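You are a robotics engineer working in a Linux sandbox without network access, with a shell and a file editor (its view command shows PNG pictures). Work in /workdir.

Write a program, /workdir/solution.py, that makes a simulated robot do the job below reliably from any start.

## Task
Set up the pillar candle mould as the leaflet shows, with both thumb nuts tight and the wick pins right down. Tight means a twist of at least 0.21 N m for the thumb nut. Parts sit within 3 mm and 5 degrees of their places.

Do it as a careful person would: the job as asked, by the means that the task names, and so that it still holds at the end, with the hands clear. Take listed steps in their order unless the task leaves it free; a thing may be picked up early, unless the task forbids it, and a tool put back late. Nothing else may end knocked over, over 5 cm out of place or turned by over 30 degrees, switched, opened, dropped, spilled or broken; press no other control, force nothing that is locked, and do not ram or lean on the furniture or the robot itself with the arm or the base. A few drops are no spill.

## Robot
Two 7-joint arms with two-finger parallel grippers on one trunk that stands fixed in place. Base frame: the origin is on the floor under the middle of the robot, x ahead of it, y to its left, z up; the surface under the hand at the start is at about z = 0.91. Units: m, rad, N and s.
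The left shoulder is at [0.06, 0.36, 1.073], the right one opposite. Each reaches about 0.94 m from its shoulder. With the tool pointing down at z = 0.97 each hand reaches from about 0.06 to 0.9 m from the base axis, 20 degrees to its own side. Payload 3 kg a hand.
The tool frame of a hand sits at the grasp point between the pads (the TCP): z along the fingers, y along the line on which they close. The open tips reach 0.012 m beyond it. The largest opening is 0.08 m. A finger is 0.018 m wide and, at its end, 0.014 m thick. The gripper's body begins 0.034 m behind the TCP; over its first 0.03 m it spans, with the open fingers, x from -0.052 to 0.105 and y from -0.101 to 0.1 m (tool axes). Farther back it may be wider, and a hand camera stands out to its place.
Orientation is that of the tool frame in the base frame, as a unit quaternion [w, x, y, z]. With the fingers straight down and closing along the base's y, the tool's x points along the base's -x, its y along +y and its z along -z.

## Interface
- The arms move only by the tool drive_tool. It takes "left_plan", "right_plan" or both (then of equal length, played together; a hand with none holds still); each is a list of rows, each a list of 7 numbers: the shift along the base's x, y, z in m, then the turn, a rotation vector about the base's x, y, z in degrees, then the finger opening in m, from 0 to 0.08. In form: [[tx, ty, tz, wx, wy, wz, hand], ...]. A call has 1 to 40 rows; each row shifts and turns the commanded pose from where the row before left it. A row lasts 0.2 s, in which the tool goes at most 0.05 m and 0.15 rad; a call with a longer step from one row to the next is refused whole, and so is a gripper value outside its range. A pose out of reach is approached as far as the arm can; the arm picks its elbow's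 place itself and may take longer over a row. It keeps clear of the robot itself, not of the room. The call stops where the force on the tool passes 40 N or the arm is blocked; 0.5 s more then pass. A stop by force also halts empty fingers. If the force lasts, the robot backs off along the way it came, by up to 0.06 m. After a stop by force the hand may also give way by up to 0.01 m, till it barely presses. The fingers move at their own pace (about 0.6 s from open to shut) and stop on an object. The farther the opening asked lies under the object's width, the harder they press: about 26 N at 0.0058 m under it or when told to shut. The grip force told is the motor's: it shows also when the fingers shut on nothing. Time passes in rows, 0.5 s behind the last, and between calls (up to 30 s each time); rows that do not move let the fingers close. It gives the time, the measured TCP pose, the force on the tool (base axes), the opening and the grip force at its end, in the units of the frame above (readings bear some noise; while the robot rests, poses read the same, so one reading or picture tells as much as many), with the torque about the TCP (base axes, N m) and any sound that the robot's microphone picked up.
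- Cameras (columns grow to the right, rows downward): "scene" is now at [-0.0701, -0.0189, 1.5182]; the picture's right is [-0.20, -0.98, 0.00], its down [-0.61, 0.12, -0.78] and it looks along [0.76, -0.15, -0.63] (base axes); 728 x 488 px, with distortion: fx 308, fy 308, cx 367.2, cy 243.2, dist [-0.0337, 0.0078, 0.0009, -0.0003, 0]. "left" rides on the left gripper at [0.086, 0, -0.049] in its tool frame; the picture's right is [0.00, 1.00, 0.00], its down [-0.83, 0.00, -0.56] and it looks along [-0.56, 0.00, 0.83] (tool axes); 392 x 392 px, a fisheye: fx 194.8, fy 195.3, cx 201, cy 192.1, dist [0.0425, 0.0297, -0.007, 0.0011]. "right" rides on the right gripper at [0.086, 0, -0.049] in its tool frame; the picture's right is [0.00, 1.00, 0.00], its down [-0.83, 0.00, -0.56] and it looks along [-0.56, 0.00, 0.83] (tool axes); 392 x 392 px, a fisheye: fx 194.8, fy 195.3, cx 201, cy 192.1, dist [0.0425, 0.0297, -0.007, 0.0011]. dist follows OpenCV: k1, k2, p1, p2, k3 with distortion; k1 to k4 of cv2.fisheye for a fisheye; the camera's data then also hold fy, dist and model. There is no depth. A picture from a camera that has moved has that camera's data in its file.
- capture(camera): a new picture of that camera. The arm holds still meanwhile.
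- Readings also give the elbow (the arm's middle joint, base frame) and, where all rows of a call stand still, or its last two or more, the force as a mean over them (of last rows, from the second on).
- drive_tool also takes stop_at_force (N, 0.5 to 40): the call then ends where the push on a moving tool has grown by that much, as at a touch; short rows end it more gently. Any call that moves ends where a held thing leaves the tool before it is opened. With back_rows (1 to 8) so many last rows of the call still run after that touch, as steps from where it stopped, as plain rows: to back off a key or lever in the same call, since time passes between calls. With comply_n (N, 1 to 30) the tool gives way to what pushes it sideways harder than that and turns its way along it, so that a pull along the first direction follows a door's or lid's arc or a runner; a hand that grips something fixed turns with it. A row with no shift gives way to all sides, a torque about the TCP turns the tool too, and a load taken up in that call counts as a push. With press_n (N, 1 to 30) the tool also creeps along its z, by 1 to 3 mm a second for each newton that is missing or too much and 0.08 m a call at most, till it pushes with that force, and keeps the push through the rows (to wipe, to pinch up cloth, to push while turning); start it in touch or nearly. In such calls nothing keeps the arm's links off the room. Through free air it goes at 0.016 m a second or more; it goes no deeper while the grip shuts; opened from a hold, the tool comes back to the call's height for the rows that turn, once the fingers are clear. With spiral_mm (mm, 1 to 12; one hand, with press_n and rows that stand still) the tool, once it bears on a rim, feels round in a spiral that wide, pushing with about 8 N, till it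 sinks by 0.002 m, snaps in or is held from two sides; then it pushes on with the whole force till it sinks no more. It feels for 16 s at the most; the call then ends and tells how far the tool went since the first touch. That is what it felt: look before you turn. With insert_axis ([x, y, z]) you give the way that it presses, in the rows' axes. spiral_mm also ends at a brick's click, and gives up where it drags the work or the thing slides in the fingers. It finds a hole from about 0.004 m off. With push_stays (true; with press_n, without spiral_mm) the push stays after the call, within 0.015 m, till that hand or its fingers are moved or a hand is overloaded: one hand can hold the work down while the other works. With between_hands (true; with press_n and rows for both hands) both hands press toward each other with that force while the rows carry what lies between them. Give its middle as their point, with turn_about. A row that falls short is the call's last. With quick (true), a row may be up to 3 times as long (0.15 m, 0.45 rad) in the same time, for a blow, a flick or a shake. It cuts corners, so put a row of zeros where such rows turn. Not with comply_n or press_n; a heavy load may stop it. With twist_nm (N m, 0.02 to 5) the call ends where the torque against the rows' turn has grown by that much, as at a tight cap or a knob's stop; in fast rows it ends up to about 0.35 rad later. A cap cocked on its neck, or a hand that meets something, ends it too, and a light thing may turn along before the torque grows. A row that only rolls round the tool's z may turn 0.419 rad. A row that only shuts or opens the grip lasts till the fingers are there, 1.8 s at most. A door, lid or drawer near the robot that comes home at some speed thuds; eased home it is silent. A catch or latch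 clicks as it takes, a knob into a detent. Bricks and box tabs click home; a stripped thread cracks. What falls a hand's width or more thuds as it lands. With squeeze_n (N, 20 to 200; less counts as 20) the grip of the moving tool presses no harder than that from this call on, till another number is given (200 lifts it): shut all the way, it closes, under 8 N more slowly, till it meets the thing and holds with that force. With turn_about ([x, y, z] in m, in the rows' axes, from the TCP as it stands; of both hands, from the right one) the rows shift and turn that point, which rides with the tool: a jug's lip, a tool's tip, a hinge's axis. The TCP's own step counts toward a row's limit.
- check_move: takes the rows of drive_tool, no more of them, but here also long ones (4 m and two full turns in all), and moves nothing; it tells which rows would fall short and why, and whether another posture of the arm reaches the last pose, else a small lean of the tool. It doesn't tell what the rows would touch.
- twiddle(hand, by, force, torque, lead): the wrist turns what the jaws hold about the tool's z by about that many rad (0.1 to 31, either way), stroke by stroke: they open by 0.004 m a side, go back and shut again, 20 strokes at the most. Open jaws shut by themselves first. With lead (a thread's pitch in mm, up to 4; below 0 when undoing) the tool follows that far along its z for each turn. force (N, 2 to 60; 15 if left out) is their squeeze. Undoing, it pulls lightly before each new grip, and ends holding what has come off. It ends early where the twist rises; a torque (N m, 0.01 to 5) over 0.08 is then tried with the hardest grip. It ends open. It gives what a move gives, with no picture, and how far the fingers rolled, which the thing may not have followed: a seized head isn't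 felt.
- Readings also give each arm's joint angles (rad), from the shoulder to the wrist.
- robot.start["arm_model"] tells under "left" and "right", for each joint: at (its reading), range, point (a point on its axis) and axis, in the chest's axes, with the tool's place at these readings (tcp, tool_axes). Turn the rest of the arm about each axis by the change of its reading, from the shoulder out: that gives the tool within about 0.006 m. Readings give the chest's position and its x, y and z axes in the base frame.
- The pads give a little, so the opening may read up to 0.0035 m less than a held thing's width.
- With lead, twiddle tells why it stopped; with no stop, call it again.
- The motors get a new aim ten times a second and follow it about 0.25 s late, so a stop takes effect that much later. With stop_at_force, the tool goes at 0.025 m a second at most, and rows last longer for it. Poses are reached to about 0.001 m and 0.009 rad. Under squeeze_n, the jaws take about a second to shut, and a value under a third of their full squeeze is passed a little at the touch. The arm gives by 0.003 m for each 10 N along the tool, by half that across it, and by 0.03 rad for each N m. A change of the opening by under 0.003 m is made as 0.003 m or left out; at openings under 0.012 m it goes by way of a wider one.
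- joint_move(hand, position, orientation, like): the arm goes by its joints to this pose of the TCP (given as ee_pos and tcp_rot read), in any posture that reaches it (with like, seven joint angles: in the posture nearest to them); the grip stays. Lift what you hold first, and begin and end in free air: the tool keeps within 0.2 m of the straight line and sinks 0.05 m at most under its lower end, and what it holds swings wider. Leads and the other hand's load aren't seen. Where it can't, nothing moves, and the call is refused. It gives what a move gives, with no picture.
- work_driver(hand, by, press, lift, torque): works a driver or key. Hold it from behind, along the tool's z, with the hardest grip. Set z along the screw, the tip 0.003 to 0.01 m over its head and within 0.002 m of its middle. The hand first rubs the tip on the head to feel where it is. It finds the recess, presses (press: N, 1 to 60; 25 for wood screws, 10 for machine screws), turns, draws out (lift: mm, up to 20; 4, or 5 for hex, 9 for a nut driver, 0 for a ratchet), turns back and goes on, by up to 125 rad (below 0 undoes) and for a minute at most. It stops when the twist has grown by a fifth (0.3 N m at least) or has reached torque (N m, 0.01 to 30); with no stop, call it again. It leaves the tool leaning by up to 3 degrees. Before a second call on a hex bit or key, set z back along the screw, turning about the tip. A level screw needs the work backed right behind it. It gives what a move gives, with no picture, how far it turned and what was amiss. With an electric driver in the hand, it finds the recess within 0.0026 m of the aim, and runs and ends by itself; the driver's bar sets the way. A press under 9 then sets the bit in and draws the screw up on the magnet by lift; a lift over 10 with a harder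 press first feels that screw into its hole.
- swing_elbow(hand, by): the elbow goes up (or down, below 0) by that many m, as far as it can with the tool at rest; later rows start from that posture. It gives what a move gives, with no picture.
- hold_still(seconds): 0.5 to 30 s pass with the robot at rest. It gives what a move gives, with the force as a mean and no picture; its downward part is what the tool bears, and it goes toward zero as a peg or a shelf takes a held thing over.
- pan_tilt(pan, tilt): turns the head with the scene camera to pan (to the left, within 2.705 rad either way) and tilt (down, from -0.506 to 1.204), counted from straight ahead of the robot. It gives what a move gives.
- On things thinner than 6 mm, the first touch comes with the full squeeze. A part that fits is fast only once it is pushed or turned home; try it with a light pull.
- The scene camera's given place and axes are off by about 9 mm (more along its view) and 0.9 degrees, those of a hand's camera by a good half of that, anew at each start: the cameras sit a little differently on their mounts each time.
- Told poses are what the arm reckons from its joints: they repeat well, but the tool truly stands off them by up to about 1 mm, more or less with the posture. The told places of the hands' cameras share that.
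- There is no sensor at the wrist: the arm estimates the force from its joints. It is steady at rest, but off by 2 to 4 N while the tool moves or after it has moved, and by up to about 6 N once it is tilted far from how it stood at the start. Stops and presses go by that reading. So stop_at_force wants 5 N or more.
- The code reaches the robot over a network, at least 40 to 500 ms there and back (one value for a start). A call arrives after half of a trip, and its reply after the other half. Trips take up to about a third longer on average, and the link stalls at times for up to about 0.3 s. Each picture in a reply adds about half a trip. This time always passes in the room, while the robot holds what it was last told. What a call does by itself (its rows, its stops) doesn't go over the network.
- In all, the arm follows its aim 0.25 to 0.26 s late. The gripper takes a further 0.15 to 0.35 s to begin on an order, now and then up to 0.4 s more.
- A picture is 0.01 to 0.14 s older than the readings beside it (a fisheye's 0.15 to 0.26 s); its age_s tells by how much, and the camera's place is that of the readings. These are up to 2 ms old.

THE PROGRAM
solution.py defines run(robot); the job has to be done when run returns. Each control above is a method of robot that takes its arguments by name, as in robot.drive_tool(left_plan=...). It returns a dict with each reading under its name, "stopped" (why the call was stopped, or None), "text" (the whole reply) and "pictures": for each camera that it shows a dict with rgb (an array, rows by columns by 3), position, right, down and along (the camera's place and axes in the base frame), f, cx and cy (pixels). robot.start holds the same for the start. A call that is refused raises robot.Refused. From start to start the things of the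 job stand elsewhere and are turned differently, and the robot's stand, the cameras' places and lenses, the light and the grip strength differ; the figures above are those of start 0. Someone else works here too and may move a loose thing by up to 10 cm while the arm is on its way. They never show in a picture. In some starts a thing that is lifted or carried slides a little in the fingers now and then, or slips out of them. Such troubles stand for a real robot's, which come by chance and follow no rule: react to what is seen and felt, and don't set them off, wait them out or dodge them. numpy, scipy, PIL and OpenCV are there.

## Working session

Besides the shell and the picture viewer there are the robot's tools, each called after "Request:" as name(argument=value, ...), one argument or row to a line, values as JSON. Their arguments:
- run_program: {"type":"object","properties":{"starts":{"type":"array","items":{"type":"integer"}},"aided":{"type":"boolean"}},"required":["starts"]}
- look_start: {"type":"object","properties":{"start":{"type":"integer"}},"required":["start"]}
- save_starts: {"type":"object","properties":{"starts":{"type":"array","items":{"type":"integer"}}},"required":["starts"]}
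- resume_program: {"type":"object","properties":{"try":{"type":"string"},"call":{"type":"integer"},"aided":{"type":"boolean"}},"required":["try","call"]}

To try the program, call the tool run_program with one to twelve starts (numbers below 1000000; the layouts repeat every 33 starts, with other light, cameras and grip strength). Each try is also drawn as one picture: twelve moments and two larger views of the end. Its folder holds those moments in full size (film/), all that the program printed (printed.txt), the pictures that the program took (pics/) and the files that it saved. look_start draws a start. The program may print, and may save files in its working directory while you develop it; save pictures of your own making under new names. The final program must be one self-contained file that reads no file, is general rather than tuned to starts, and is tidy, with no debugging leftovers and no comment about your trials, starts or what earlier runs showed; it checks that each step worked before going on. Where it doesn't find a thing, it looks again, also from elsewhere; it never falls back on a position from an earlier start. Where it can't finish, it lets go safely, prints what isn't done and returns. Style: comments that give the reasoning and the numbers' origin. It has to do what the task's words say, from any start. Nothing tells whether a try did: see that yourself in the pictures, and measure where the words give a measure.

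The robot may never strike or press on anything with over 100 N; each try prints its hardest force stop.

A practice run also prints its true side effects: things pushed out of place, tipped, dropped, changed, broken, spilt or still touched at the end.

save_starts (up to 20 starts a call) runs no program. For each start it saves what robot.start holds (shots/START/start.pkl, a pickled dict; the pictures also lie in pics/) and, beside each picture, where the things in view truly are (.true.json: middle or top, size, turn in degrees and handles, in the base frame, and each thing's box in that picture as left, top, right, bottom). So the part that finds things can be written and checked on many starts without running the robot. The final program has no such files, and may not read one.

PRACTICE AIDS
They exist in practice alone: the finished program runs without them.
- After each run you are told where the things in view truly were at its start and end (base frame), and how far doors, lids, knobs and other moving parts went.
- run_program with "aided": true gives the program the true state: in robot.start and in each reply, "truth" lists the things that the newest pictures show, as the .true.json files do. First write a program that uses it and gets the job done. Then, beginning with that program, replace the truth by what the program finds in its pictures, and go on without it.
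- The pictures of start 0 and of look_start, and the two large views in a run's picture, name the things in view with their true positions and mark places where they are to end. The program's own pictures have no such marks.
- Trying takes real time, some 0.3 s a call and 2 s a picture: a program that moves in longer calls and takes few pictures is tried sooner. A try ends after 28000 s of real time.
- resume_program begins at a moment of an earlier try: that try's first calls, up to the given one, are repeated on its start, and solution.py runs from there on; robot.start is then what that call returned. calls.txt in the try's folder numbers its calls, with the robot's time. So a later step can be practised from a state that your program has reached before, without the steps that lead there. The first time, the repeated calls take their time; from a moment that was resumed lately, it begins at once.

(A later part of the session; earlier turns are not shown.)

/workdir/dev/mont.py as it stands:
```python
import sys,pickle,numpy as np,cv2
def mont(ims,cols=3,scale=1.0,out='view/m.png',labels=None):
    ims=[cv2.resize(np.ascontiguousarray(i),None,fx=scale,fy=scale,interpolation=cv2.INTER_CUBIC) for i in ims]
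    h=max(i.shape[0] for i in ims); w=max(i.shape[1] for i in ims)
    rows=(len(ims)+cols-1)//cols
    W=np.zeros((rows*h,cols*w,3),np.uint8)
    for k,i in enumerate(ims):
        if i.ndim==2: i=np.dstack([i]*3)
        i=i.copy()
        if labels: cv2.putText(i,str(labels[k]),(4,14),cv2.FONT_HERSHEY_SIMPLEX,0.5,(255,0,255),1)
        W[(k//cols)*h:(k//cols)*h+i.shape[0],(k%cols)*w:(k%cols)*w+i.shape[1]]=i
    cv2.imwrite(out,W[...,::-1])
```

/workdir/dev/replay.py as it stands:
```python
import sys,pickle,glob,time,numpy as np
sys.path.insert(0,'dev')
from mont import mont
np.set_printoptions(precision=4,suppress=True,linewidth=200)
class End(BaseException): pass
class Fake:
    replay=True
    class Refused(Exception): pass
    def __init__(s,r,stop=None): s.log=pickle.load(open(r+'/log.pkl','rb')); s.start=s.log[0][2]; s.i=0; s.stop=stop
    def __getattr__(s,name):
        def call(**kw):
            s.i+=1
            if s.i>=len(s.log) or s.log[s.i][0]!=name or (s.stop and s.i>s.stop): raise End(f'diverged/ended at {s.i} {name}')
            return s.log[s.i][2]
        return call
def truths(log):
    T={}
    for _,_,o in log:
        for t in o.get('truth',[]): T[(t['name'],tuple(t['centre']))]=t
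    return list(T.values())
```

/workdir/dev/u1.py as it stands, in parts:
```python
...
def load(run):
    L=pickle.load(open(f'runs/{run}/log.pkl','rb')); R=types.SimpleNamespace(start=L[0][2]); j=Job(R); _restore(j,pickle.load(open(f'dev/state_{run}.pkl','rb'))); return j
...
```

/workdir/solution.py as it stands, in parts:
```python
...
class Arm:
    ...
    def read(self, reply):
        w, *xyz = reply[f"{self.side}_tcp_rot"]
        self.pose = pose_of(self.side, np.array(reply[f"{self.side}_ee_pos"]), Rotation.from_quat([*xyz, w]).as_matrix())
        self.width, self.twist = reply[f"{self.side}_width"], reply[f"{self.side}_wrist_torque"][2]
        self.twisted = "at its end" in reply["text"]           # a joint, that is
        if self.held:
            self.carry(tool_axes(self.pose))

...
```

Request:
run_program(
  starts=[298,113,114,115,116,117],
  aided=true,
)

```text
start 298: the program ran to its end; ended at 776 s after 435 calls; force stops 0; side effects: none; picture: runs/056_start298/film.png
truly, at the start (base frame, m): mould plate middle [0.754, -0.173, 0.978], turned 100.0 degrees; red silicone cone middle [0.638, -0.242, 0.922], turned -32.0 degrees; narrow mould tube middle [0.594, -0.034, 0.95], turned 119.0 degrees; yellow silicone cone middle [0.801, 0.036, 0.922], turned 37.0 degrees; medium mould tube middle [0.812, 0.119, 0.95], turned -114.0 degrees; blue silicone cone middle [0.688, 0.069, 0.922], turned 96.0 degrees; wide mould tube middle [0.633, -0.144, 0.95], turned 161.0 degrees; clamp bar middle [0.525, -0.21, 0.916], turned -98.0 degrees; wick pin middle [0.763, -0.364, 0.977], turned 2.0 degrees; wick pin middle [0.765, -0.413, 0.977], turned 2.0 degrees; wick pin middle [0.766, -0.456, 0.977], turned 2.0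 degrees; thumb nut middle [0.693, -0.38, 0.917], turned -26.0 degrees; thumb nut middle [0.543, -0.4, 0.917], turned -101.0 degrees; pin holder middle [0.765, -0.412, 0.932], turned -88.0 degrees
truly, at the end (base frame, m): mould plate middle [0.754, -0.173, 0.978], turned 100.0 degrees; red silicone cone middle [0.765, -0.236, 0.934], turned -26.0 degrees; narrow mould tube middle [0.765, -0.236, 0.976], turned 101.0 degrees; yellow silicone cone middle [0.754, -0.172, 0.934], turned 135.0 degrees; medium mould tube middle [0.754, -0.172, 0.976], turned -8.0 degrees; blue silicone cone middle [0.743, -0.11, 0.934], turned -79.0 degrees; wide mould tube middle [0.743, -0.11, 0.976], turned 76.0 degrees; clamp bar middle [0.754, -0.173, 1.022], turned -81.0 degrees; wick pin middle [0.763, -0.364, 0.977], turned 2.0 degrees; wick pin middle [0.765, -0.413, 0.977], turned 2.0 degrees; wick pin middle [0.766, -0.456, 0.977], turned 2.0 degrees; thumb nut middle [0.693, -0.38, 0.917], turned -26.0 degrees; thumb nut middle [0.772, -0.277, 1.043], turned -41.0 degrees
truly, parts that move: sink unit cupboard door turns from 0 (shut) to 94 (open) degrees: 0 at the start, 0 to 0 on the way, 0 at the end
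Trying again: the medium cone slipped out of the fingers.
Trying again: the wide cone slipped out of the fingers.
Trying again: the medium tube is not where it was.
Trying again: the nut slipped out of the fingers.
Stopping: practice over.
Not done: nut, pin, pin, pin, tightening the nuts

start 113: the program ran to its end; ended at 882 s after 487 calls; force stops 0; side effects: none; picture: runs/056_start113/film.png
truly, at the start (base frame, m): mould plate middle [0.663, -0.217, 0.978], turned -86.0 degrees; red silicone cone middle [0.792, -0.117, 0.922], turned -2.0 degrees; narrow mould tube middle [0.792, -0.289, 0.95], turned -110.0 degrees; yellow silicone cone middle [0.733, -0.005, 0.922], turned 160.0 degrees; medium mould tube middle [0.519, -0.015, 0.95], turned 95.0 degrees; blue silicone cone middle [0.616, 0.024, 0.922], turned 16.0 degrees; wide mould tube middle [0.895, 0.103, 0.95], turned -84.0 degrees; clamp bar middle [0.509, -0.261, 0.916], turned -88.0 degrees; wick pin middle [0.685, -0.418, 0.977], turned 30.0 degrees; wick pin middle [0.71, -0.461, 0.977], turned 30.0 degrees; wick pin middle [0.731, -0.498, 0.977], turned 30.0 degrees; thumb nut middle [0.601, -0.386, 0.917], turned -119.0 degrees; thumb nut middle [0.574, -0.51, 0.917], turned -8.0 degrees; pin holder middle [0.709, -0.459, 0.932], turned -60.0 degrees
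truly, at the end (base frame, m): mould plate middle [0.663, -0.217, 0.978], turned -86.0 degrees; red silicone cone middle [0.658, -0.153, 0.934], turned -173.0 degrees; narrow mould tube middle [0.657, -0.152, 0.976], turned -3.0 degrees; yellow silicone cone middle [0.663, -0.217, 0.934], turned 106.0 degrees; medium mould tube middle [0.664, -0.217, 0.976], turned 71.0 degrees; blue silicone cone middle [0.669, -0.28, 0.934], turned 65.0 degrees; wide mould tube middle [0.669, -0.28, 0.976], turned -3.0 degrees; clamp bar middle [0.664, -0.216, 1.022], turned -86.0 degrees; wick pin middle [0.685, -0.418, 0.977], turned 30.0 degrees; wick pin middle [0.71, -0.461, 0.977], turned 30.0 degrees; wick pin middle [0.731, -0.498, 0.977], turned 30.0 degrees; thumb nut middle [0.655, -0.111, 1.043], turned -124.0 degrees; thumb nut middle [0.574, -0.51, 0.917], turned -8.0 degrees
truly, parts that move: sink unit cupboard door turns from 0 (shut) to 94 (open) degrees: 0 at the start, 0 to 0 on the way, 0 at the end
Trying again: the narrow tube slipped out of the fingers.
Trying again: the medium tube slipped out of the fingers.
Trying again: the nut slipped out of the fingers.
Stopping: practice over.
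Not done: nut, pin, pin, pin, tightening the nuts

start 114: the program ran to its end; ended at 398 s after 185 calls; force stops 0; side effects: none; picture: runs/056_start114/film.png
truly, at the start (base frame, m): mould plate middle [0.682, -0.167, 0.978], turned -90.0 degrees; red silicone cone middle [0.794, -0.215, 0.922], turned -73.0 degrees; narrow mould tube middle [0.726, 0.061, 0.95], turned 49.0 degrees; yellow silicone cone middle [0.817, -0.131, 0.922], turned -25.0 degrees; medium mould tube middle [0.886, 0.125, 0.95], turned -159.0 degrees; blue silicone cone middle [0.55, 0.116, 0.922], turned -113.0 degrees; wide mould tube middle [0.58, 0.005, 0.95], turned 80.0 degrees; clamp bar middle [0.552, -0.198, 0.916], turned -110.0 degrees; wick pin middle [0.691, -0.404, 0.977], turned -25.0 degrees; wick pin middle [0.67, -0.449, 0.977], turned -25.0 degrees; wick pin middle [0.652, -0.487, 0.977], turned -25.0 degrees; thumb nut middle [0.568, -0.377, 0.917], turned 2.0 degrees; thumb nut middle [0.536, -0.475, 0.917], turned 6.0 degrees; pin holder middle [0.671, -0.447, 0.932], turned -115.0 degrees
truly, at the end (base frame, m): mould plate middle [0.682, -0.167, 0.978], turned -90.0 degrees; red silicone cone middle [0.682, -0.103, 0.934], turned 114.0 degrees; narrow mould tube middle [0.69, -0.058, 0.968], turned -112.0 degrees; yellow silicone cone middle [0.682, -0.168, 0.934], turned 8.0 degrees; medium mould tube middle [0.886, 0.125, 0.95], turned -159.0 degrees; blue silicone cone middle [0.682, -0.231, 0.934], turned -130.0 degrees; wide mould tube middle [0.58, 0.005, 0.95], turned 80.0 degrees; clamp bar middle [0.545, -0.192, 0.916], turned -90.0 degrees; wick pin middle [0.691, -0.404, 0.977], turned -25.0 degrees; wick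 pin middle [0.67, -0.449, 0.977], turned -25.0 degrees; wick pin middle [0.652, -0.487, 0.977], turned -25.0 degrees; thumb nut middle [0.568, -0.377, 0.917], turned 2.0 degrees; thumb nut middle [0.536, -0.475, 0.917], turned 6.0 degrees; pin holder middle [0.671, -0.447, 0.932], turned -115.0 degrees
truly, parts that move: sink unit cupboard door turns from 0 (shut) to 94 (open) degrees: 0 at the start, 0 to 0 on the way, 0 at the end
Trying again: the narrow tube slipped out of the fingers.
Stopping: I cannot find the narrow tube.
Not done: narrow tube, medium tube, wide tube, bar, nut, nut, pin, pin, pin, tightening the nuts

start 115: the program ran to its end; ended at 739 s after 370 calls; force stops 0; side effects: none; picture: runs/056_start115/film.png
truly, at the start (base frame, m): mould plate middle [0.659, -0.161, 0.978], turned -88.0 degrees; red silicone cone middle [0.886, 0.106, 0.922], turned 123.0 degrees; narrow mould tube middle [0.768, 0.039, 0.95], turned -175.0 degrees; yellow silicone cone middle [0.763, -0.156, 0.922], turned 3.0 degrees; medium mould tube middle [0.583, 0.052, 0.95], turned -86.0 degrees; blue silicone cone middle [0.674, 0.043, 0.922], turned 71.0 degrees; wide mould tube middle [0.606, 0.141, 0.95], turned 63.0 degrees; clamp bar middle [0.538, -0.111, 0.916], turned -70.0 degrees; wick pin middle [0.745, -0.36, 0.977], turned 12.0 degrees; wick pin middle [0.755, -0.409, 0.977], turned 12.0 degrees; wick pin middle [0.764, -0.45, 0.977], turned 12.0 degrees; thumb nut middle [0.545, -0.292, 0.917], turned 16.0 degrees; thumb nut middle [0.686, -0.519, 0.917], turned 9.0 degrees; pin holder middle [0.755, -0.407, 0.932], turned -78.0 degrees
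truly, at the end (base frame, m): mould plate middle [0.659, -0.161, 0.978], turned -88.0 degrees; red silicone cone middle [0.656, -0.097, 0.934], turned 31.0 degrees; narrow mould tube middle [0.656, -0.097, 0.976], turned -64.0 degrees; yellow silicone cone middle [0.659, -0.161, 0.934], turned 5.0 degrees; medium mould tube middle [0.659, -0.161, 0.976], turned -108.0 degrees; blue silicone cone middle [0.662, -0.225, 0.934], turned -14.0 degrees; wide mould tube middle [0.662, -0.225, 0.976], turned 10.0 degrees; clamp bar middle [0.659, -0.161, 1.022], turned -88.0 degrees; wick pin middle [0.745, -0.36, 0.977], turned 12.0 degrees; wick pin middle [0.755, -0.409, 0.977], turned 12.0 degrees; wick pin middle [0.764, -0.45, 0.977], turned 12.0 degrees; thumb nut middle [0.654, -0.055, 1.043], turned 34.0 degrees; thumb nut middle [0.686, -0.519, 0.917], turned 9.0 degrees
truly, parts that move: sink unit cupboard door turns from 0 (shut) to 94 (open) degrees: 0 at the start, 0 to 0 on the way, 0 at the end
Trying again: the medium tube slipped out of the fingers.
Trying again: the bar slipped out of the fingers.
Trying again: the nut slipped out of the fingers.
Stopping: practice over.
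Not done: nut, pin, pin, pin, tightening the nuts

start 116: the program ran to its end; ended at 554 s after 290 calls; force stops 0; side effects: none; picture: runs/056_start116/film.png
truly, at the start (base frame, m): mould plate middle [0.665, -0.144, 0.978], turned -77.0 degrees; red silicone cone middle [0.776, 0.04, 0.922], turned 85.0 degrees; narrow mould tube middle [0.56, 0.141, 0.95], turned -29.0 degrees; yellow silicone cone middle [0.812, -0.104, 0.922], turned 87.0 degrees; medium mould tube middle [0.66, 0.14, 0.95], turned -32.0 degrees; blue silicone cone middle [0.578, 0.041, 0.922], turned -88.0 degrees; wide mould tube middle [0.654, 0.04, 0.95], turned 90.0 degrees; clamp bar middle [0.546, -0.139, 0.916], turned -99.0 degrees; wick pin middle [0.725, -0.335, 0.977], turned 23.0 degrees; wick pin middle [0.745, -0.381, 0.977], turned 23.0 degrees; wick pin middle [0.761, -0.42, 0.977], turned 23.0 degrees; thumb nut middle [0.558, -0.312, 0.917], turned -88.0 degrees; thumb nut middle [0.571, -0.521, 0.917], turned -145.0 degrees
truly, at the end (base frame, m): mould plate middle [0.665, -0.144, 0.978], turned -77.0 degrees; red silicone cone middle [0.651, -0.081, 0.934], turned 96.0 degrees; narrow mould tube middle [0.651, -0.082, 0.976], turned -157.0 degrees; yellow silicone cone middle [0.664, -0.144, 0.934], turned 127.0 degrees; medium mould tube middle [0.665, -0.144, 0.976], turned -165.0 degrees; blue silicone cone middle [0.679, -0.206, 0.934], turned 116.0 degrees; wide mould tube middle [0.679, -0.206, 0.976], turned 97.0 degrees; clamp bar middle [0.513, -0.144, 0.916], turned -90.0 degrees; wick pin middle [0.725, -0.335, 0.977], turned 23.0 degrees; wick pin middle [0.745, -0.381, 0.977], turned 23.0 degrees; wick pin middle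 [0.761, -0.42, 0.977], turned 23.0 degrees; thumb nut middle [0.558, -0.312, 0.917], turned -88.0 degrees; thumb nut middle [0.571, -0.521, 0.917], turned -145.0 degrees
truly, parts that move: sink unit cupboard door turns from 0 (shut) to 94 (open) degrees: 0 at the start, 0 to 0 on the way, 0 at the end
Trying again: the narrow cone slipped out of the fingers.
Trying again: the medium cone slipped out of the fingers.
Trying again: the wide tube slipped out of the fingers.
Stopping: practice over.
Not done: bar, nut, nut, pin, pin, pin, tightening the nuts

start 117: the program ran to its end; ended at 702 s after 407 calls; force stops 0; side effects: none; picture: runs/056_start117/film.png
truly, at the start (base frame, m): mould plate middle [0.728, -0.175, 0.978], turned -90.0 degrees; red silicone cone middle [0.83, -0.085, 0.922], turned 82.0 degrees; narrow mould tube middle [0.853, 0.058, 0.95], turned -13.0 degrees; yellow silicone cone middle [0.819, -0.243, 0.922], turned 105.0 degrees; medium mould tube middle [0.63, 0.142, 0.95], turned 39.0 degrees; blue silicone cone middle [0.66, 0.045, 0.922], turned -34.0 degrees; wide mould tube middle [0.724, 0.139, 0.95], turned -19.0 degrees; clamp bar middle [0.633, -0.144, 0.916], turned 95.0 degrees; wick pin middle [0.818, -0.366, 0.977], turned -32.0 degrees; wick pin middle [0.791, -0.408, 0.977], turned -32.0 degrees; wick pin middle [0.769, -0.444, 0.977], turned -32.0 degrees; thumb nut middle [0.58, -0.233, 0.917], turned -96.0 degrees; thumb nut middle [0.626, -0.4, 0.917], turned 73.0 degrees
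truly, at the end (base frame, m): mould plate middle [0.728, -0.176, 0.978], turned -90.0 degrees; red silicone cone middle [0.728, -0.112, 0.934], turned -165.0 degrees; narrow mould tube middle [0.728, -0.112, 0.976], turned -32.0 degrees; yellow silicone cone middle [0.728, -0.176, 0.934], turned 45.0 degrees; medium mould tube middle [0.728, -0.176, 0.976], turned -38.0 degrees; blue silicone cone middle [0.728, -0.239, 0.934], turned -57.0 degrees; wide mould tube middle [0.727, -0.239, 0.976], turned 175.0 degrees; clamp bar middle [0.728, -0.176, 1.022], turned 90.0 degrees; wick pin middle [0.818, -0.366, 0.977], turned -32.0 degrees; wick pin middle [0.791, -0.408, 0.977], turned -32.0 degrees; wick pin middle [0.769, -0.444, 0.977], turned -32.0 degrees; thumb nut middle [0.728, -0.282, 1.043], turned -107.0 degrees; thumb nut middle [0.728, -0.07, 1.043], turned 101.0 degrees
truly, parts that move: sink unit cupboard door turns from 0 (shut) to 94 (open) degrees: 0 at the start, 0 to 0 on the way, 0 at the end
Trying again: the medium cone slipped out of the fingers.
Trying again: the bar slipped out of the fingers.
Trying again: the nut slipped out of the fingers.
Stopping: practice over.
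Not done: pin, pin, pin
```

```bash
cd /workdir && cp bak/final_054.py solution.py; export OMP_NUM_THREADS=1; grep -E "DROP|MISHAP|seat\?|gone|closer|identify .* tube|find stack" runs/056_start114/notes.txt | cut -c1-170; cat dev/state.py; python3 - <<'EOF'
import pickle, numpy as np
exec(open('dev/mont.py').read())
log = pickle.load(open('runs/056_start114/log.pkl', 'rb'))
caps=[i for i,(n,k,o) in enumerate(log) if n=='capture']; print(caps[-22:])
sel=caps[-17:-13]
mont([log[i][2]['pictures']['right']['rgb'][60:330,60:330] for i in sel],4,1.1,labels=sel)
EOF
```

```text
  33.8 #19 identify narrow tube 0.98/416t0* 0.97/293t0* 0.95/441t0* 0.47/273t0 0.42/409t0 0.39/448t0
 248.7 #136 DROP narrow tube 20 40 [0.6896,-0.0672,1.1468]
 248.7 #136 MISHAP the narrow tube slipped out of the fingers
 268.6 #144 find stack 0.8456 [0.2718,-0.8997,0.] -0.1849
 268.6 #144 identify narrow tube 0.85/26t0 0.66/217t0 0.75/32t90* 0.34/76t90
 299.1 #156 identify narrow tube 0.23/178t0 0.16/225t0 0.15/178t90 0.15/135t0
 299.1 #156 identify narrow tube 0.42/164t149 0.38/132t79 0.31/165t9 0.31/165t8
 299.1 #156 seat? narrow tube 0 0 [0.,0.,0.] 0.5
 299.1 #156 closer narrow tube 0.04545 220 [0.9131,0.1576,0.9305] 90
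 333.8 #172 find stack 0.8666 [-0.0785,0.0917,0.] 0.05276
 333.8 #172 identify narrow tube 0.38/287t0 0.23/332t90 0.21/290t90 0.10/237t90
 333.8 #172 identify narrow tube 0.15/208t140 0.12/606t9 0.15/107t48 0.13/141t49
 333.8 #172 seat? narrow tube 0.03949 709 [-1.4648,2.1789,0.] 0.5
 373.8 #184 find stack 0.8691 [0.0592,0.061,0.] 0.02944
 373.8 #184 identify narrow tube 0.45/255t0 0.22/312t90 0.14/366t90 0.08/536t90
 373.8 #184 identify narrow tube 0.22/231t116 0.21/238t116 0.21/238t64 0.20/240t64
 373.8 #184 seat? narrow tube 0.03097 904 [-0.4138,2.8252,0.] 0.5
# python3 dev/state.py RUN [STOP]: replay the run's own program offline and save the job's state at its give-up (or at call STOP)
import sys,pickle,importlib.util,numpy as np
sys.path.insert(0,'dev')
from replay import *
run='runs/'+sys.argv[1]; stop=int(sys.argv[2]) if len(sys.argv)>2 else None
spec=importlib.util.spec_from_file_location('old',run+'/solution.py'); S=importlib.util.module_from_spec(spec); spec.loader.exec_module(S)
jobs=[]; init=S.Job.__init__
def ji(s,r): init(s,r); jobs.append(s)
S.Job.__init__=ji
def wd(s): raise End('withdraw')
S.Job.withdraw=wd
f=Fake(run,stop)
try: S.run(f)
except End as e: print('end',e)
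j=jobs[0]; names=['plate','holder','leaflet']; things=[j.plate,j.holder,j.leaflet]+j.order
st=dict(call=f.i,things=[(t.p.tolist(),t.R.tolist(),t in j.scene,t.rims) for t in things],stack=[things.index(t) for t in j.stack],
        mounts={k:a.mount.tolist() for k,a in j.arms.items()},top=np.packbits(j.grid.top).tobytes(),twists=j.twists,busy=j.busy.side)
pickle.dump(st,open(f'dev/state_{sys.argv[1]}.pkl','wb')); print('call',f.i,[ (t.name,t.p.round(3).tolist()) for t in things if t in j.scene and t not in j.stack])
[132, 138, 140, 142, 144, 147, 150, 153, 156, 160, 162, 164, 166, 168, 170, 172, 174, 176, 178, 180, 182, 184]Traceback (most recent call last):
  File "<stdin>", line 6, in <module>
KeyError: 'right'
```

View /workdir/view/m.png

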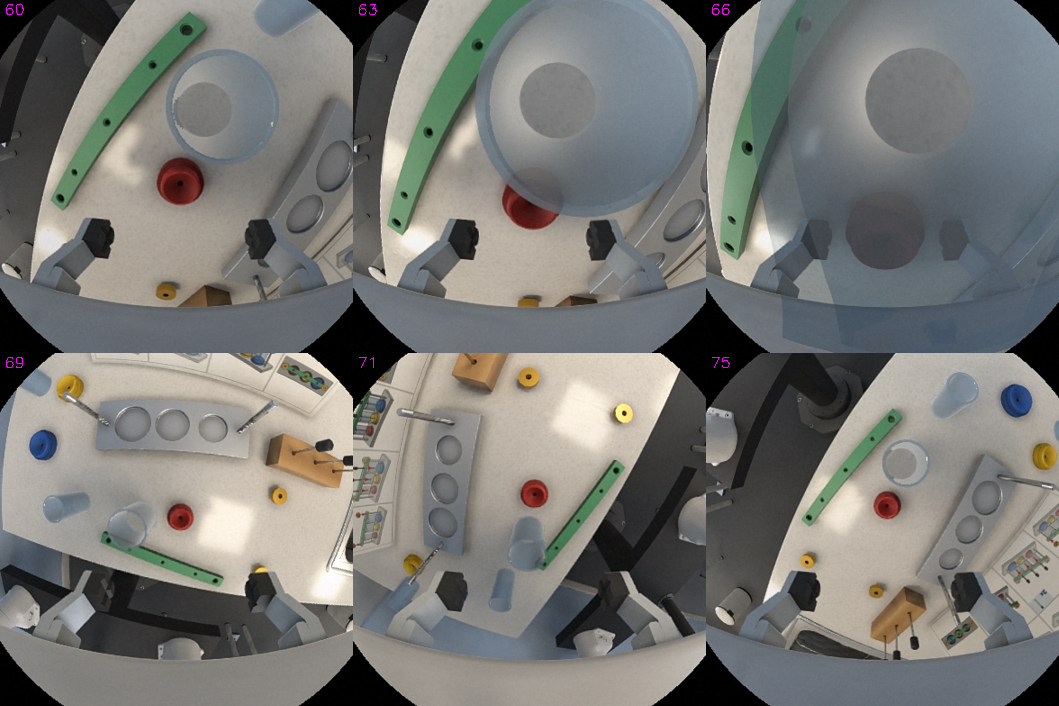

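```bash
cd /workdir && ls && ls bak && cat dev/final.sh && wc -l src/*.py solution.py && diff -rq src bak/src_054
```

```text
bak
dev
pics
runs
shots
solution.py
src
start0
view
final_037.py
final_050.py
final_054.py
src_023
src_026
src_030
src_033
src_036
src_044
src_049
src_050
src_054
#!/bin/bash
cd /workdir
cat src/*.py | grep -v -E '^\s*note\(' > solution.py
python3 -c "import solution"
   265 src/10_shapes.py
   355 src/20_vision.py
   226 src/30_motion.py
   349 src/40_bench.py
   233 src/50_plan.py
   432 src/60_job.py
  1835 solution.py
  3695 total
Files src/20_vision.py and bak/src_054/20_vision.py differ
Files src/40_bench.py and bak/src_054/40_bench.py differ
```

```bash
cd /workdir && diff -r bak/src_054 src
```

```text
diff -r bak/src_054/20_vision.py src/20_vision.py
31a32
>         self.darkest = cv2.blur(picture["rgb"].min(2), (3, 3))     # the darkest of the three colours, as taken
147c148,149
<     return owner, points, normals * scale[:, None], offset, found
---
>     tells = found | (sample(view.darkest, pixels[None])[0] < 240)      # burnt out to white, no edge can show
>     return tuple(a[tells] for a in (owner, points, normals * scale[:, None], offset, found))
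diff -r bak/src_054/40_bench.py src/40_bench.py
211a212
>         was_over_seat = np.linalg.norm((part.p - seat.p)[:2]) < 0.05           # else a likeness there is its neighbours'
219c220
<         if on_seat.support > enough and on_seat.sighted > 50 and np.linalg.norm(on_seat.p - seat.p) < 0.002:
---
>         if was_over_seat and on_seat.support > enough and on_seat.sighted > 50 and np.linalg.norm(on_seat.p - seat.p) < 0.002:
246c247,248
<         views = self.look_round(part.middle, part.heights()[1] + 0.04)
---
>         unseen = TABLE + TUBE_HEIGHT * any(tube not in self.scene for tube in self.tubes)      # a lost tube may stand anywhere
>         views = self.look_round(part.middle, max(part.heights()[1], unseen) + 0.04)
```

```bash
cd /workdir && cat src/10_shapes.py
```

```text
"""Set up the pillar candle mould: cones, tubes, clamp bar, thumb nuts, wick pins.

Every part is found in the pictures of the hand cameras: first roughly by its colour, then
closely by fitting its outline.  The right hand assembles; the left one only brings near what
the right one cannot reach.  Lengths are in metres and angles in degrees.
"""
from itertools import islice, product
from typing import NamedTuple

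import cv2
import numpy as np
from scipy.spatial.transform import Rotation

# ---------------------------------------------------------------------------------------------
# The parts.  Sizes are those of the mould kit, measured on it; heights count from a part's foot.
# ---------------------------------------------------------------------------------------------
TABLE = 0.910                      # the worktop's height, from the robot's description
SIZES = ("narrow", "medium", "wide")
CONE_COLOUR = dict(zip(SIZES, ("red", "yellow", "blue")))       # as the leaflet pairs them
CONE_RADIUS = dict(zip(SIZES, (0.0220, 0.0255, 0.0290)))
TUBE_RADIUS = dict(zip(SIZES, (0.0210, 0.0245, 0.0280)))
POCKET_RADIUS = dict(zip(SIZES, (0.0231, 0.0267, 0.0303)))      # at the rim of the chamfer
POCKET_AT = dict(zip(SIZES, (-0.064, 0.0, 0.064)))              # along the plate, from its middle
STUD_AT = (-0.106, 0.106)
PLATE_HEIGHT, STUD_HEIGHT = 0.018, 0.136
FLANGE_HEIGHT, CONE_HEIGHT, TUBE_HEIGHT = 0.014, 0.024, 0.080
BAR_HEIGHT, NUT_HEIGHT, NUT_RADIUS = 0.012, 0.015, 0.0147
PIN_SHAFT, PIN_LENGTH, PIN_HEAD_RADIUS = 0.101, 0.119, 0.00675  # the length up to the head's chamfer
WICK_HOLE_RADIUS = 0.0039                                       # in the bar, at the rim of the chamfer
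PINS_IN_HOLDER = [(x, 0, 0.006) for x in (-0.045, 0, 0.045)]    # their feet, in the holder's frame
LEAFLET_LEAN = 29
# Where each part's foot ends up, above the plate's foot: the parts stack on one another.
CONE_SEAT = PLATE_HEIGHT - 0.006                                # the pockets are 6 mm deep
TUBE_SEAT = CONE_SEAT + FLANGE_HEIGHT
BAR_SEAT = TUBE_SEAT + TUBE_HEIGHT
NUT_SEAT = BAR_SEAT + BAR_HEIGHT
PIN_SEAT = NUT_SEAT - PIN_SHAFT                                 # the head rests on the bar
# The tilts at which a fallen part can come to rest on the worktop; a pin lies on its head and its tip.
FALLEN = {"cone": (90, 180), "nut": (90, 180), "tube": (90,), "pin": (87.2,)}
PITCH = 0.00125                                                 # of the M8 studs
THREAD = 0.0075                    # a nut slides down its stud to this far over the bar; then the thread bites

X, Y, Z = np.eye(3)


def turn(axis, degrees):
    return Rotation.from_rotvec(np.radians(degrees) * np.asarray(axis, float)).as_matrix()


def wrap(degrees):
    return (degrees + 180) % 360 - 180


def heading(vector):
    return np.degrees(np.arctan2(vector[1], vector[0]))


def angle_between(a, b):
    return np.degrees(np.arctan2(np.linalg.norm(np.cross(a, b)), np.dot(a, b)))


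def unit(v):
    return v / (np.linalg.norm(v, axis=-1, keepdims=True) + 1e-12)


def ramp(value, zero, one):
    return np.clip((value - zero) / (one - zero), 0, 1)


class Solid:
    """An upright cylinder (no width given) or box in its part's own frame."""

    def __init__(self, half_length, bottom, top, half_width=None, x=0.0):
        self.round = half_width is None
        self.centre = np.array([x, 0, (bottom + top) / 2])
        self.half = np.array([half_length, half_width or half_length, (top - bottom) / 2])

    def entry(self, eye, points, grow):
        """For rays from eye through points: how far along each enters (1 = at its point), or inf."""
        o, d, half = eye - self.centre, points - eye + 1e-12, self.half + grow
        a, b = (-half - o) / d, (half - o) / d
        near, far = np.minimum(a, b).max(1), np.maximum(a, b).min(1)
        if self.round:
            dd, od = (d[:, :2] ** 2).sum(1), d[:, :2] @ o[:2]
            room = od ** 2 - dd * (o[:2] @ o[:2] - half[0] ** 2)
            root = np.sqrt(np.maximum(room, 0))
            near = np.maximum(near, (-od - root) / dd)
            far = np.where(room > 0, np.minimum(far, (-od + root) / dd), -np.inf)
        return np.where((near < far) & (far > 0), near, np.inf)

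    def edges(self, eye, spacing):
        """Points and tangents on all the curves that may bound the solid as seen from eye."""
        c, h = self.centre, self.half
        if not self.round:
            return [segment(c + h * (s * u + t * v - w), c + h * (s * u + t * v + w), spacing)
                    for u, v, w in ((X, Y, Z), (Y, Z, X), (Z, X, Y)) for s in (-1, 1) for t in (-1, 1)]
        curves = [circle(c + s * h[2] * Z, h[0], spacing) for s in (-1, 1)]
        away = np.linalg.norm((eye - c)[:2])
        if away > h[0]:
            for side in (-1, 1):
                rim = c + turn(Z, heading(eye - c) + side * np.degrees(np.arccos(h[0] / away))) @ X * h[0]
                curves.append(segment(rim - h[2] * Z, rim + h[2] * Z, spacing))
        return curves


def segment(a, b, spacing):
    count = int(np.clip(np.linalg.norm(b - a) / spacing, 1, 50))
    return a + (b - a) * (np.arange(count)[:, None] + 0.5) / count, np.tile(unit(b - a), (count, 1))


def circle(centre, radius, spacing):
    count = int(np.clip(2 * np.pi * radius / spacing, 12, 60))
    t = np.arange(count) * 2 * np.pi / count
    out = np.stack([np.cos(t), np.sin(t), 0 * t], 1)
    return centre + radius * out, np.cross(Z, out)


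def solids_of(kind, size):
    if kind == "cone":
        r = CONE_RADIUS[size]
        return [Solid(r, 0.0008, FLANGE_HEIGHT), Solid(r - 0.0042, FLANGE_HEIGHT - 0.001, 0.021),
                Solid(r - 0.0055, 0.020, CONE_HEIGHT)]
    if kind == "tube":
        return [Solid(TUBE_RADIUS[size], 0, TUBE_HEIGHT)]
    return {"plate": [Solid(0.125, 0, PLATE_HEIGHT, 0.042)] + [Solid(0.004, 0, STUD_HEIGHT, x=x) for x in STUD_AT],
            "bar": [Solid(0.120, 0, BAR_HEIGHT, 0.010)],
            "nut": [Solid(NUT_RADIUS, 0.004, NUT_HEIGHT), Solid(0.008, 0, 0.005)],
            "pin": [Solid(PIN_HEAD_RADIUS, PIN_SHAFT, PIN_LENGTH), Solid(0.00185, 0, PIN_SHAFT + 0.001)],
            "holder": [Solid(0.070, 0, 0.045, 0.025)],
            "leaflet": [Solid(0.003, 0, 0.305, 0.22)]}[kind]      # an A3 sheet, with 1 cm to spare each side


class Thing:
    """A part: p is the middle of its foot, R its axes (x along it, z up when it stands)."""

    def __init__(self, kind, size=None, p=(0, 0, TABLE), R=np.eye(3)):
        self.kind, self.size = kind, size
        self.colour = CONE_COLOUR[size] if kind == "cone" else kind
        self.name = f"{size} {kind}" if size else kind
        self.p, self.R = np.array(p, float), np.array(R)
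        self.solids = solids_of(kind, size)
        self.sighted = 0           # how many points of its outline the last fit had in sight ...
        self.support = 0.0         # ... and what share of them it found in the pictures
        self.seat = None           # where its foot belongs, in the plate's frame
        self.failed = []           # poses in which the hand did not get hold of it, or did not get it to its place
        self.rims = {}             # the open holes in its top: place along it, and radius
        if kind in ("plate", "bar"):
            self.rims = {POCKET_AT[s]: POCKET_RADIUS[s] if kind == "plate" else WICK_HOLE_RADIUS for s in SIZES}

    def moved(self, p, R=None):
        copy = Thing(self.kind, self.size, p, self.R if R is None else R)
        copy.rims, copy.failed = self.rims, self.failed
        return copy

    def become(self, copy):
        self.p, self.R, self.support, self.sighted = copy.p, copy.R, copy.support, copy.sighted

    def carried(self, before, after):
        """A copy that has gone along with another thing from before to after."""
        return self.moved(after.world(before.local(self.p)), after.R @ before.R.T @ self.R)

    def centred(self, middle, R=None):
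        R = self.R if R is None else R
        return self.moved(middle - R @ self.solids[0].centre, R)

    def resting(self, R):
        """A copy with these axes that touches the worktop, with its middle over this one's."""
        copy = self.centred(self.middle, R)
        return copy.moved(copy.p + (TABLE - (copy.p[2] if copy.tilt < 1 else copy.heights()[0])) * Z)

    def world(self, local):
        return self.p + np.asarray(local) @ self.R.T

    def local(self, world):
        return (world - self.p) @ self.R

    @property
    def middle(self):
        """The middle of the main solid, which is the one that the fingers take."""
        return self.world(self.solids[0].centre)

    @property
    def tilt(self):
        return angle_between(self.R[:, 2], Z)

    @property
    def has_heading(self):
        return not self.solids[0].round or 5 < self.tilt < 175

    @property
    def width(self):
        """What the fingers close on."""
        return 2 * self.solids[0].half[1]

    def heights(self):
        balls = self.cloud()
        return (balls[:, 2] - balls[:, 3]).min(), (balls[:, 2] + balls[:, 3]).max()

    def entry(self, eye, points, grow=-0.00015):
        eye, points = self.local(eye), self.local(points)
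        return np.min([solid.entry(eye, points, grow) for solid in self.solids], 0)

    def outline(self, eye, spacing):
        """The edges that show from eye: points, tangents, outward normals of their sight planes,
        and which of them are plain steps of brightness rather than the border of a colour."""
        eye, found = self.local(eye), []
        for solid in self.solids[:1 if self.kind == "pin" else None]:             # a pin's shaft mirrors the room
            if solid is not self.solids[0] and solid.half[0] < 0.6 * spacing:     # too thin to show two edges
                continue
            points, tangents = (np.vstack(part) for part in zip(*solid.edges(eye, spacing)))
            keep = np.all([np.isinf(other.entry(eye, points, -0.00015)) for other in self.solids], 0)
            if self.kind == "plate":               # its foot blends into its shadow; the studs' tips are rounded
                keep &= (points[:, 2] > PLATE_HEIGHT - 1e-6) & (points[:, 2] < STUD_HEIGHT - 0.003)
            found.append((points[keep], tangents[keep], points[keep] - solid.centre, np.full(keep.sum(), self.kind == "plate")))
        for x, radius in self.rims.items():
            centre = np.array([x, 0, 2 * self.solids[0].half[2]])
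            points, tangents = circle(centre, radius, spacing)
            if self.kind == "plate" or radius > 2 * spacing:
                found.append((points, tangents, points - centre, np.ones(len(points), bool)))
        points, tangents, outward, plain = (np.concatenate(part) for part in zip(*found))
        normals = unit(np.cross(tangents, points - eye))
        normals *= np.sign((normals * outward).sum(1))[:, None]
        return self.world(points), tangents @ self.R.T, normals @ self.R.T, plain

    def cloud(self):
        """Balls (x, y, z, radius) that cover the part's skin, for clearance tests."""
        balls = []
        for solid in self.solids:
            c, h = solid.centre, solid.half
            if solid.round and h[0] < 0.005:
                points, radius = np.linspace(c - h[2] * Z, c + (h[2] - 0.002) * Z, int(h[2] / 0.003) + 2), h[0]
            elif solid.round:
                levels = np.linspace(-h[2], h[2], int(h[2] / 0.008) + 2)
                points, radius = np.vstack([circle(c + z * Z, h[0], 0.009)[0] for z in levels]), 0.0
            else:
                ticks = [np.linspace(-k, k, int(k / 0.006) + 2) for k in h]
                grid = np.stack(np.meshgrid(*ticks), -1).reshape(-1, 3)
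                points, radius = c + grid[(abs(grid) > h - 1e-9).any(1)], 0.0
            balls.append(np.column_stack([self.world(points), np.full(len(points), radius)]))
        return np.vstack(balls)


# ---------------------------------------------------------------------------------------------
# The hand, in its tool frame (from the robot's description; boxes as x0, x1, y0, y1, z0, z1).
# ---------------------------------------------------------------------------------------------
HAND_BODY = [(-0.024, 0.024, -0.102, 0.102, -0.060, -0.034),    # the body, slimmer at its foot
             (-0.032, 0.032, -0.104, 0.104, -0.125, -0.060),    # with the plug on top
             (-0.040, 0.040, -0.092, 0.000, -0.155, -0.105),    # the grip on the wrist
             (-0.053, 0.000, -0.018, 0.018, -0.080, -0.034),    # the block on its back
             (0.066, 0.106, -0.020, 0.020, -0.075, -0.034),     # the camera ...
             (0.020, 0.080, -0.008, 0.008, -0.100, -0.050),     # ... and its stalk
             (-0.044, 0.044, -0.044, 0.044, -0.280, -0.105)]    # the wrist
# What comes nearest to the worktop as the hand leans: the corners of the block, the body and the
# camera.  They are measured on the hand, which is rounder than its boxes, and have 3 mm to spare.
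HAND_CORNERS = np.array([(x, side * y, z) for side in (-1, 1) for x, y, z in
                         ((-0.054, 0.018, -0.042), (-0.024, 0.102, -0.034), (0.024, 0.102, -0.034), (0.107, 0.020, -0.054))])


def finger_boxes(opening):
    """A finger is 18 mm wide and 15 mm thick at its end, and spreads out towards the body."""
    gap = opening / 2
    return [(-wide, wide, *sorted((side * gap, side * (gap + thick))), back, front)
            for side in (-1, 1) for wide, thick, back, front in ((0.009, 0.015, -0.008, 0.012), (0.011, 0.027, -0.034, -0.008))]
```

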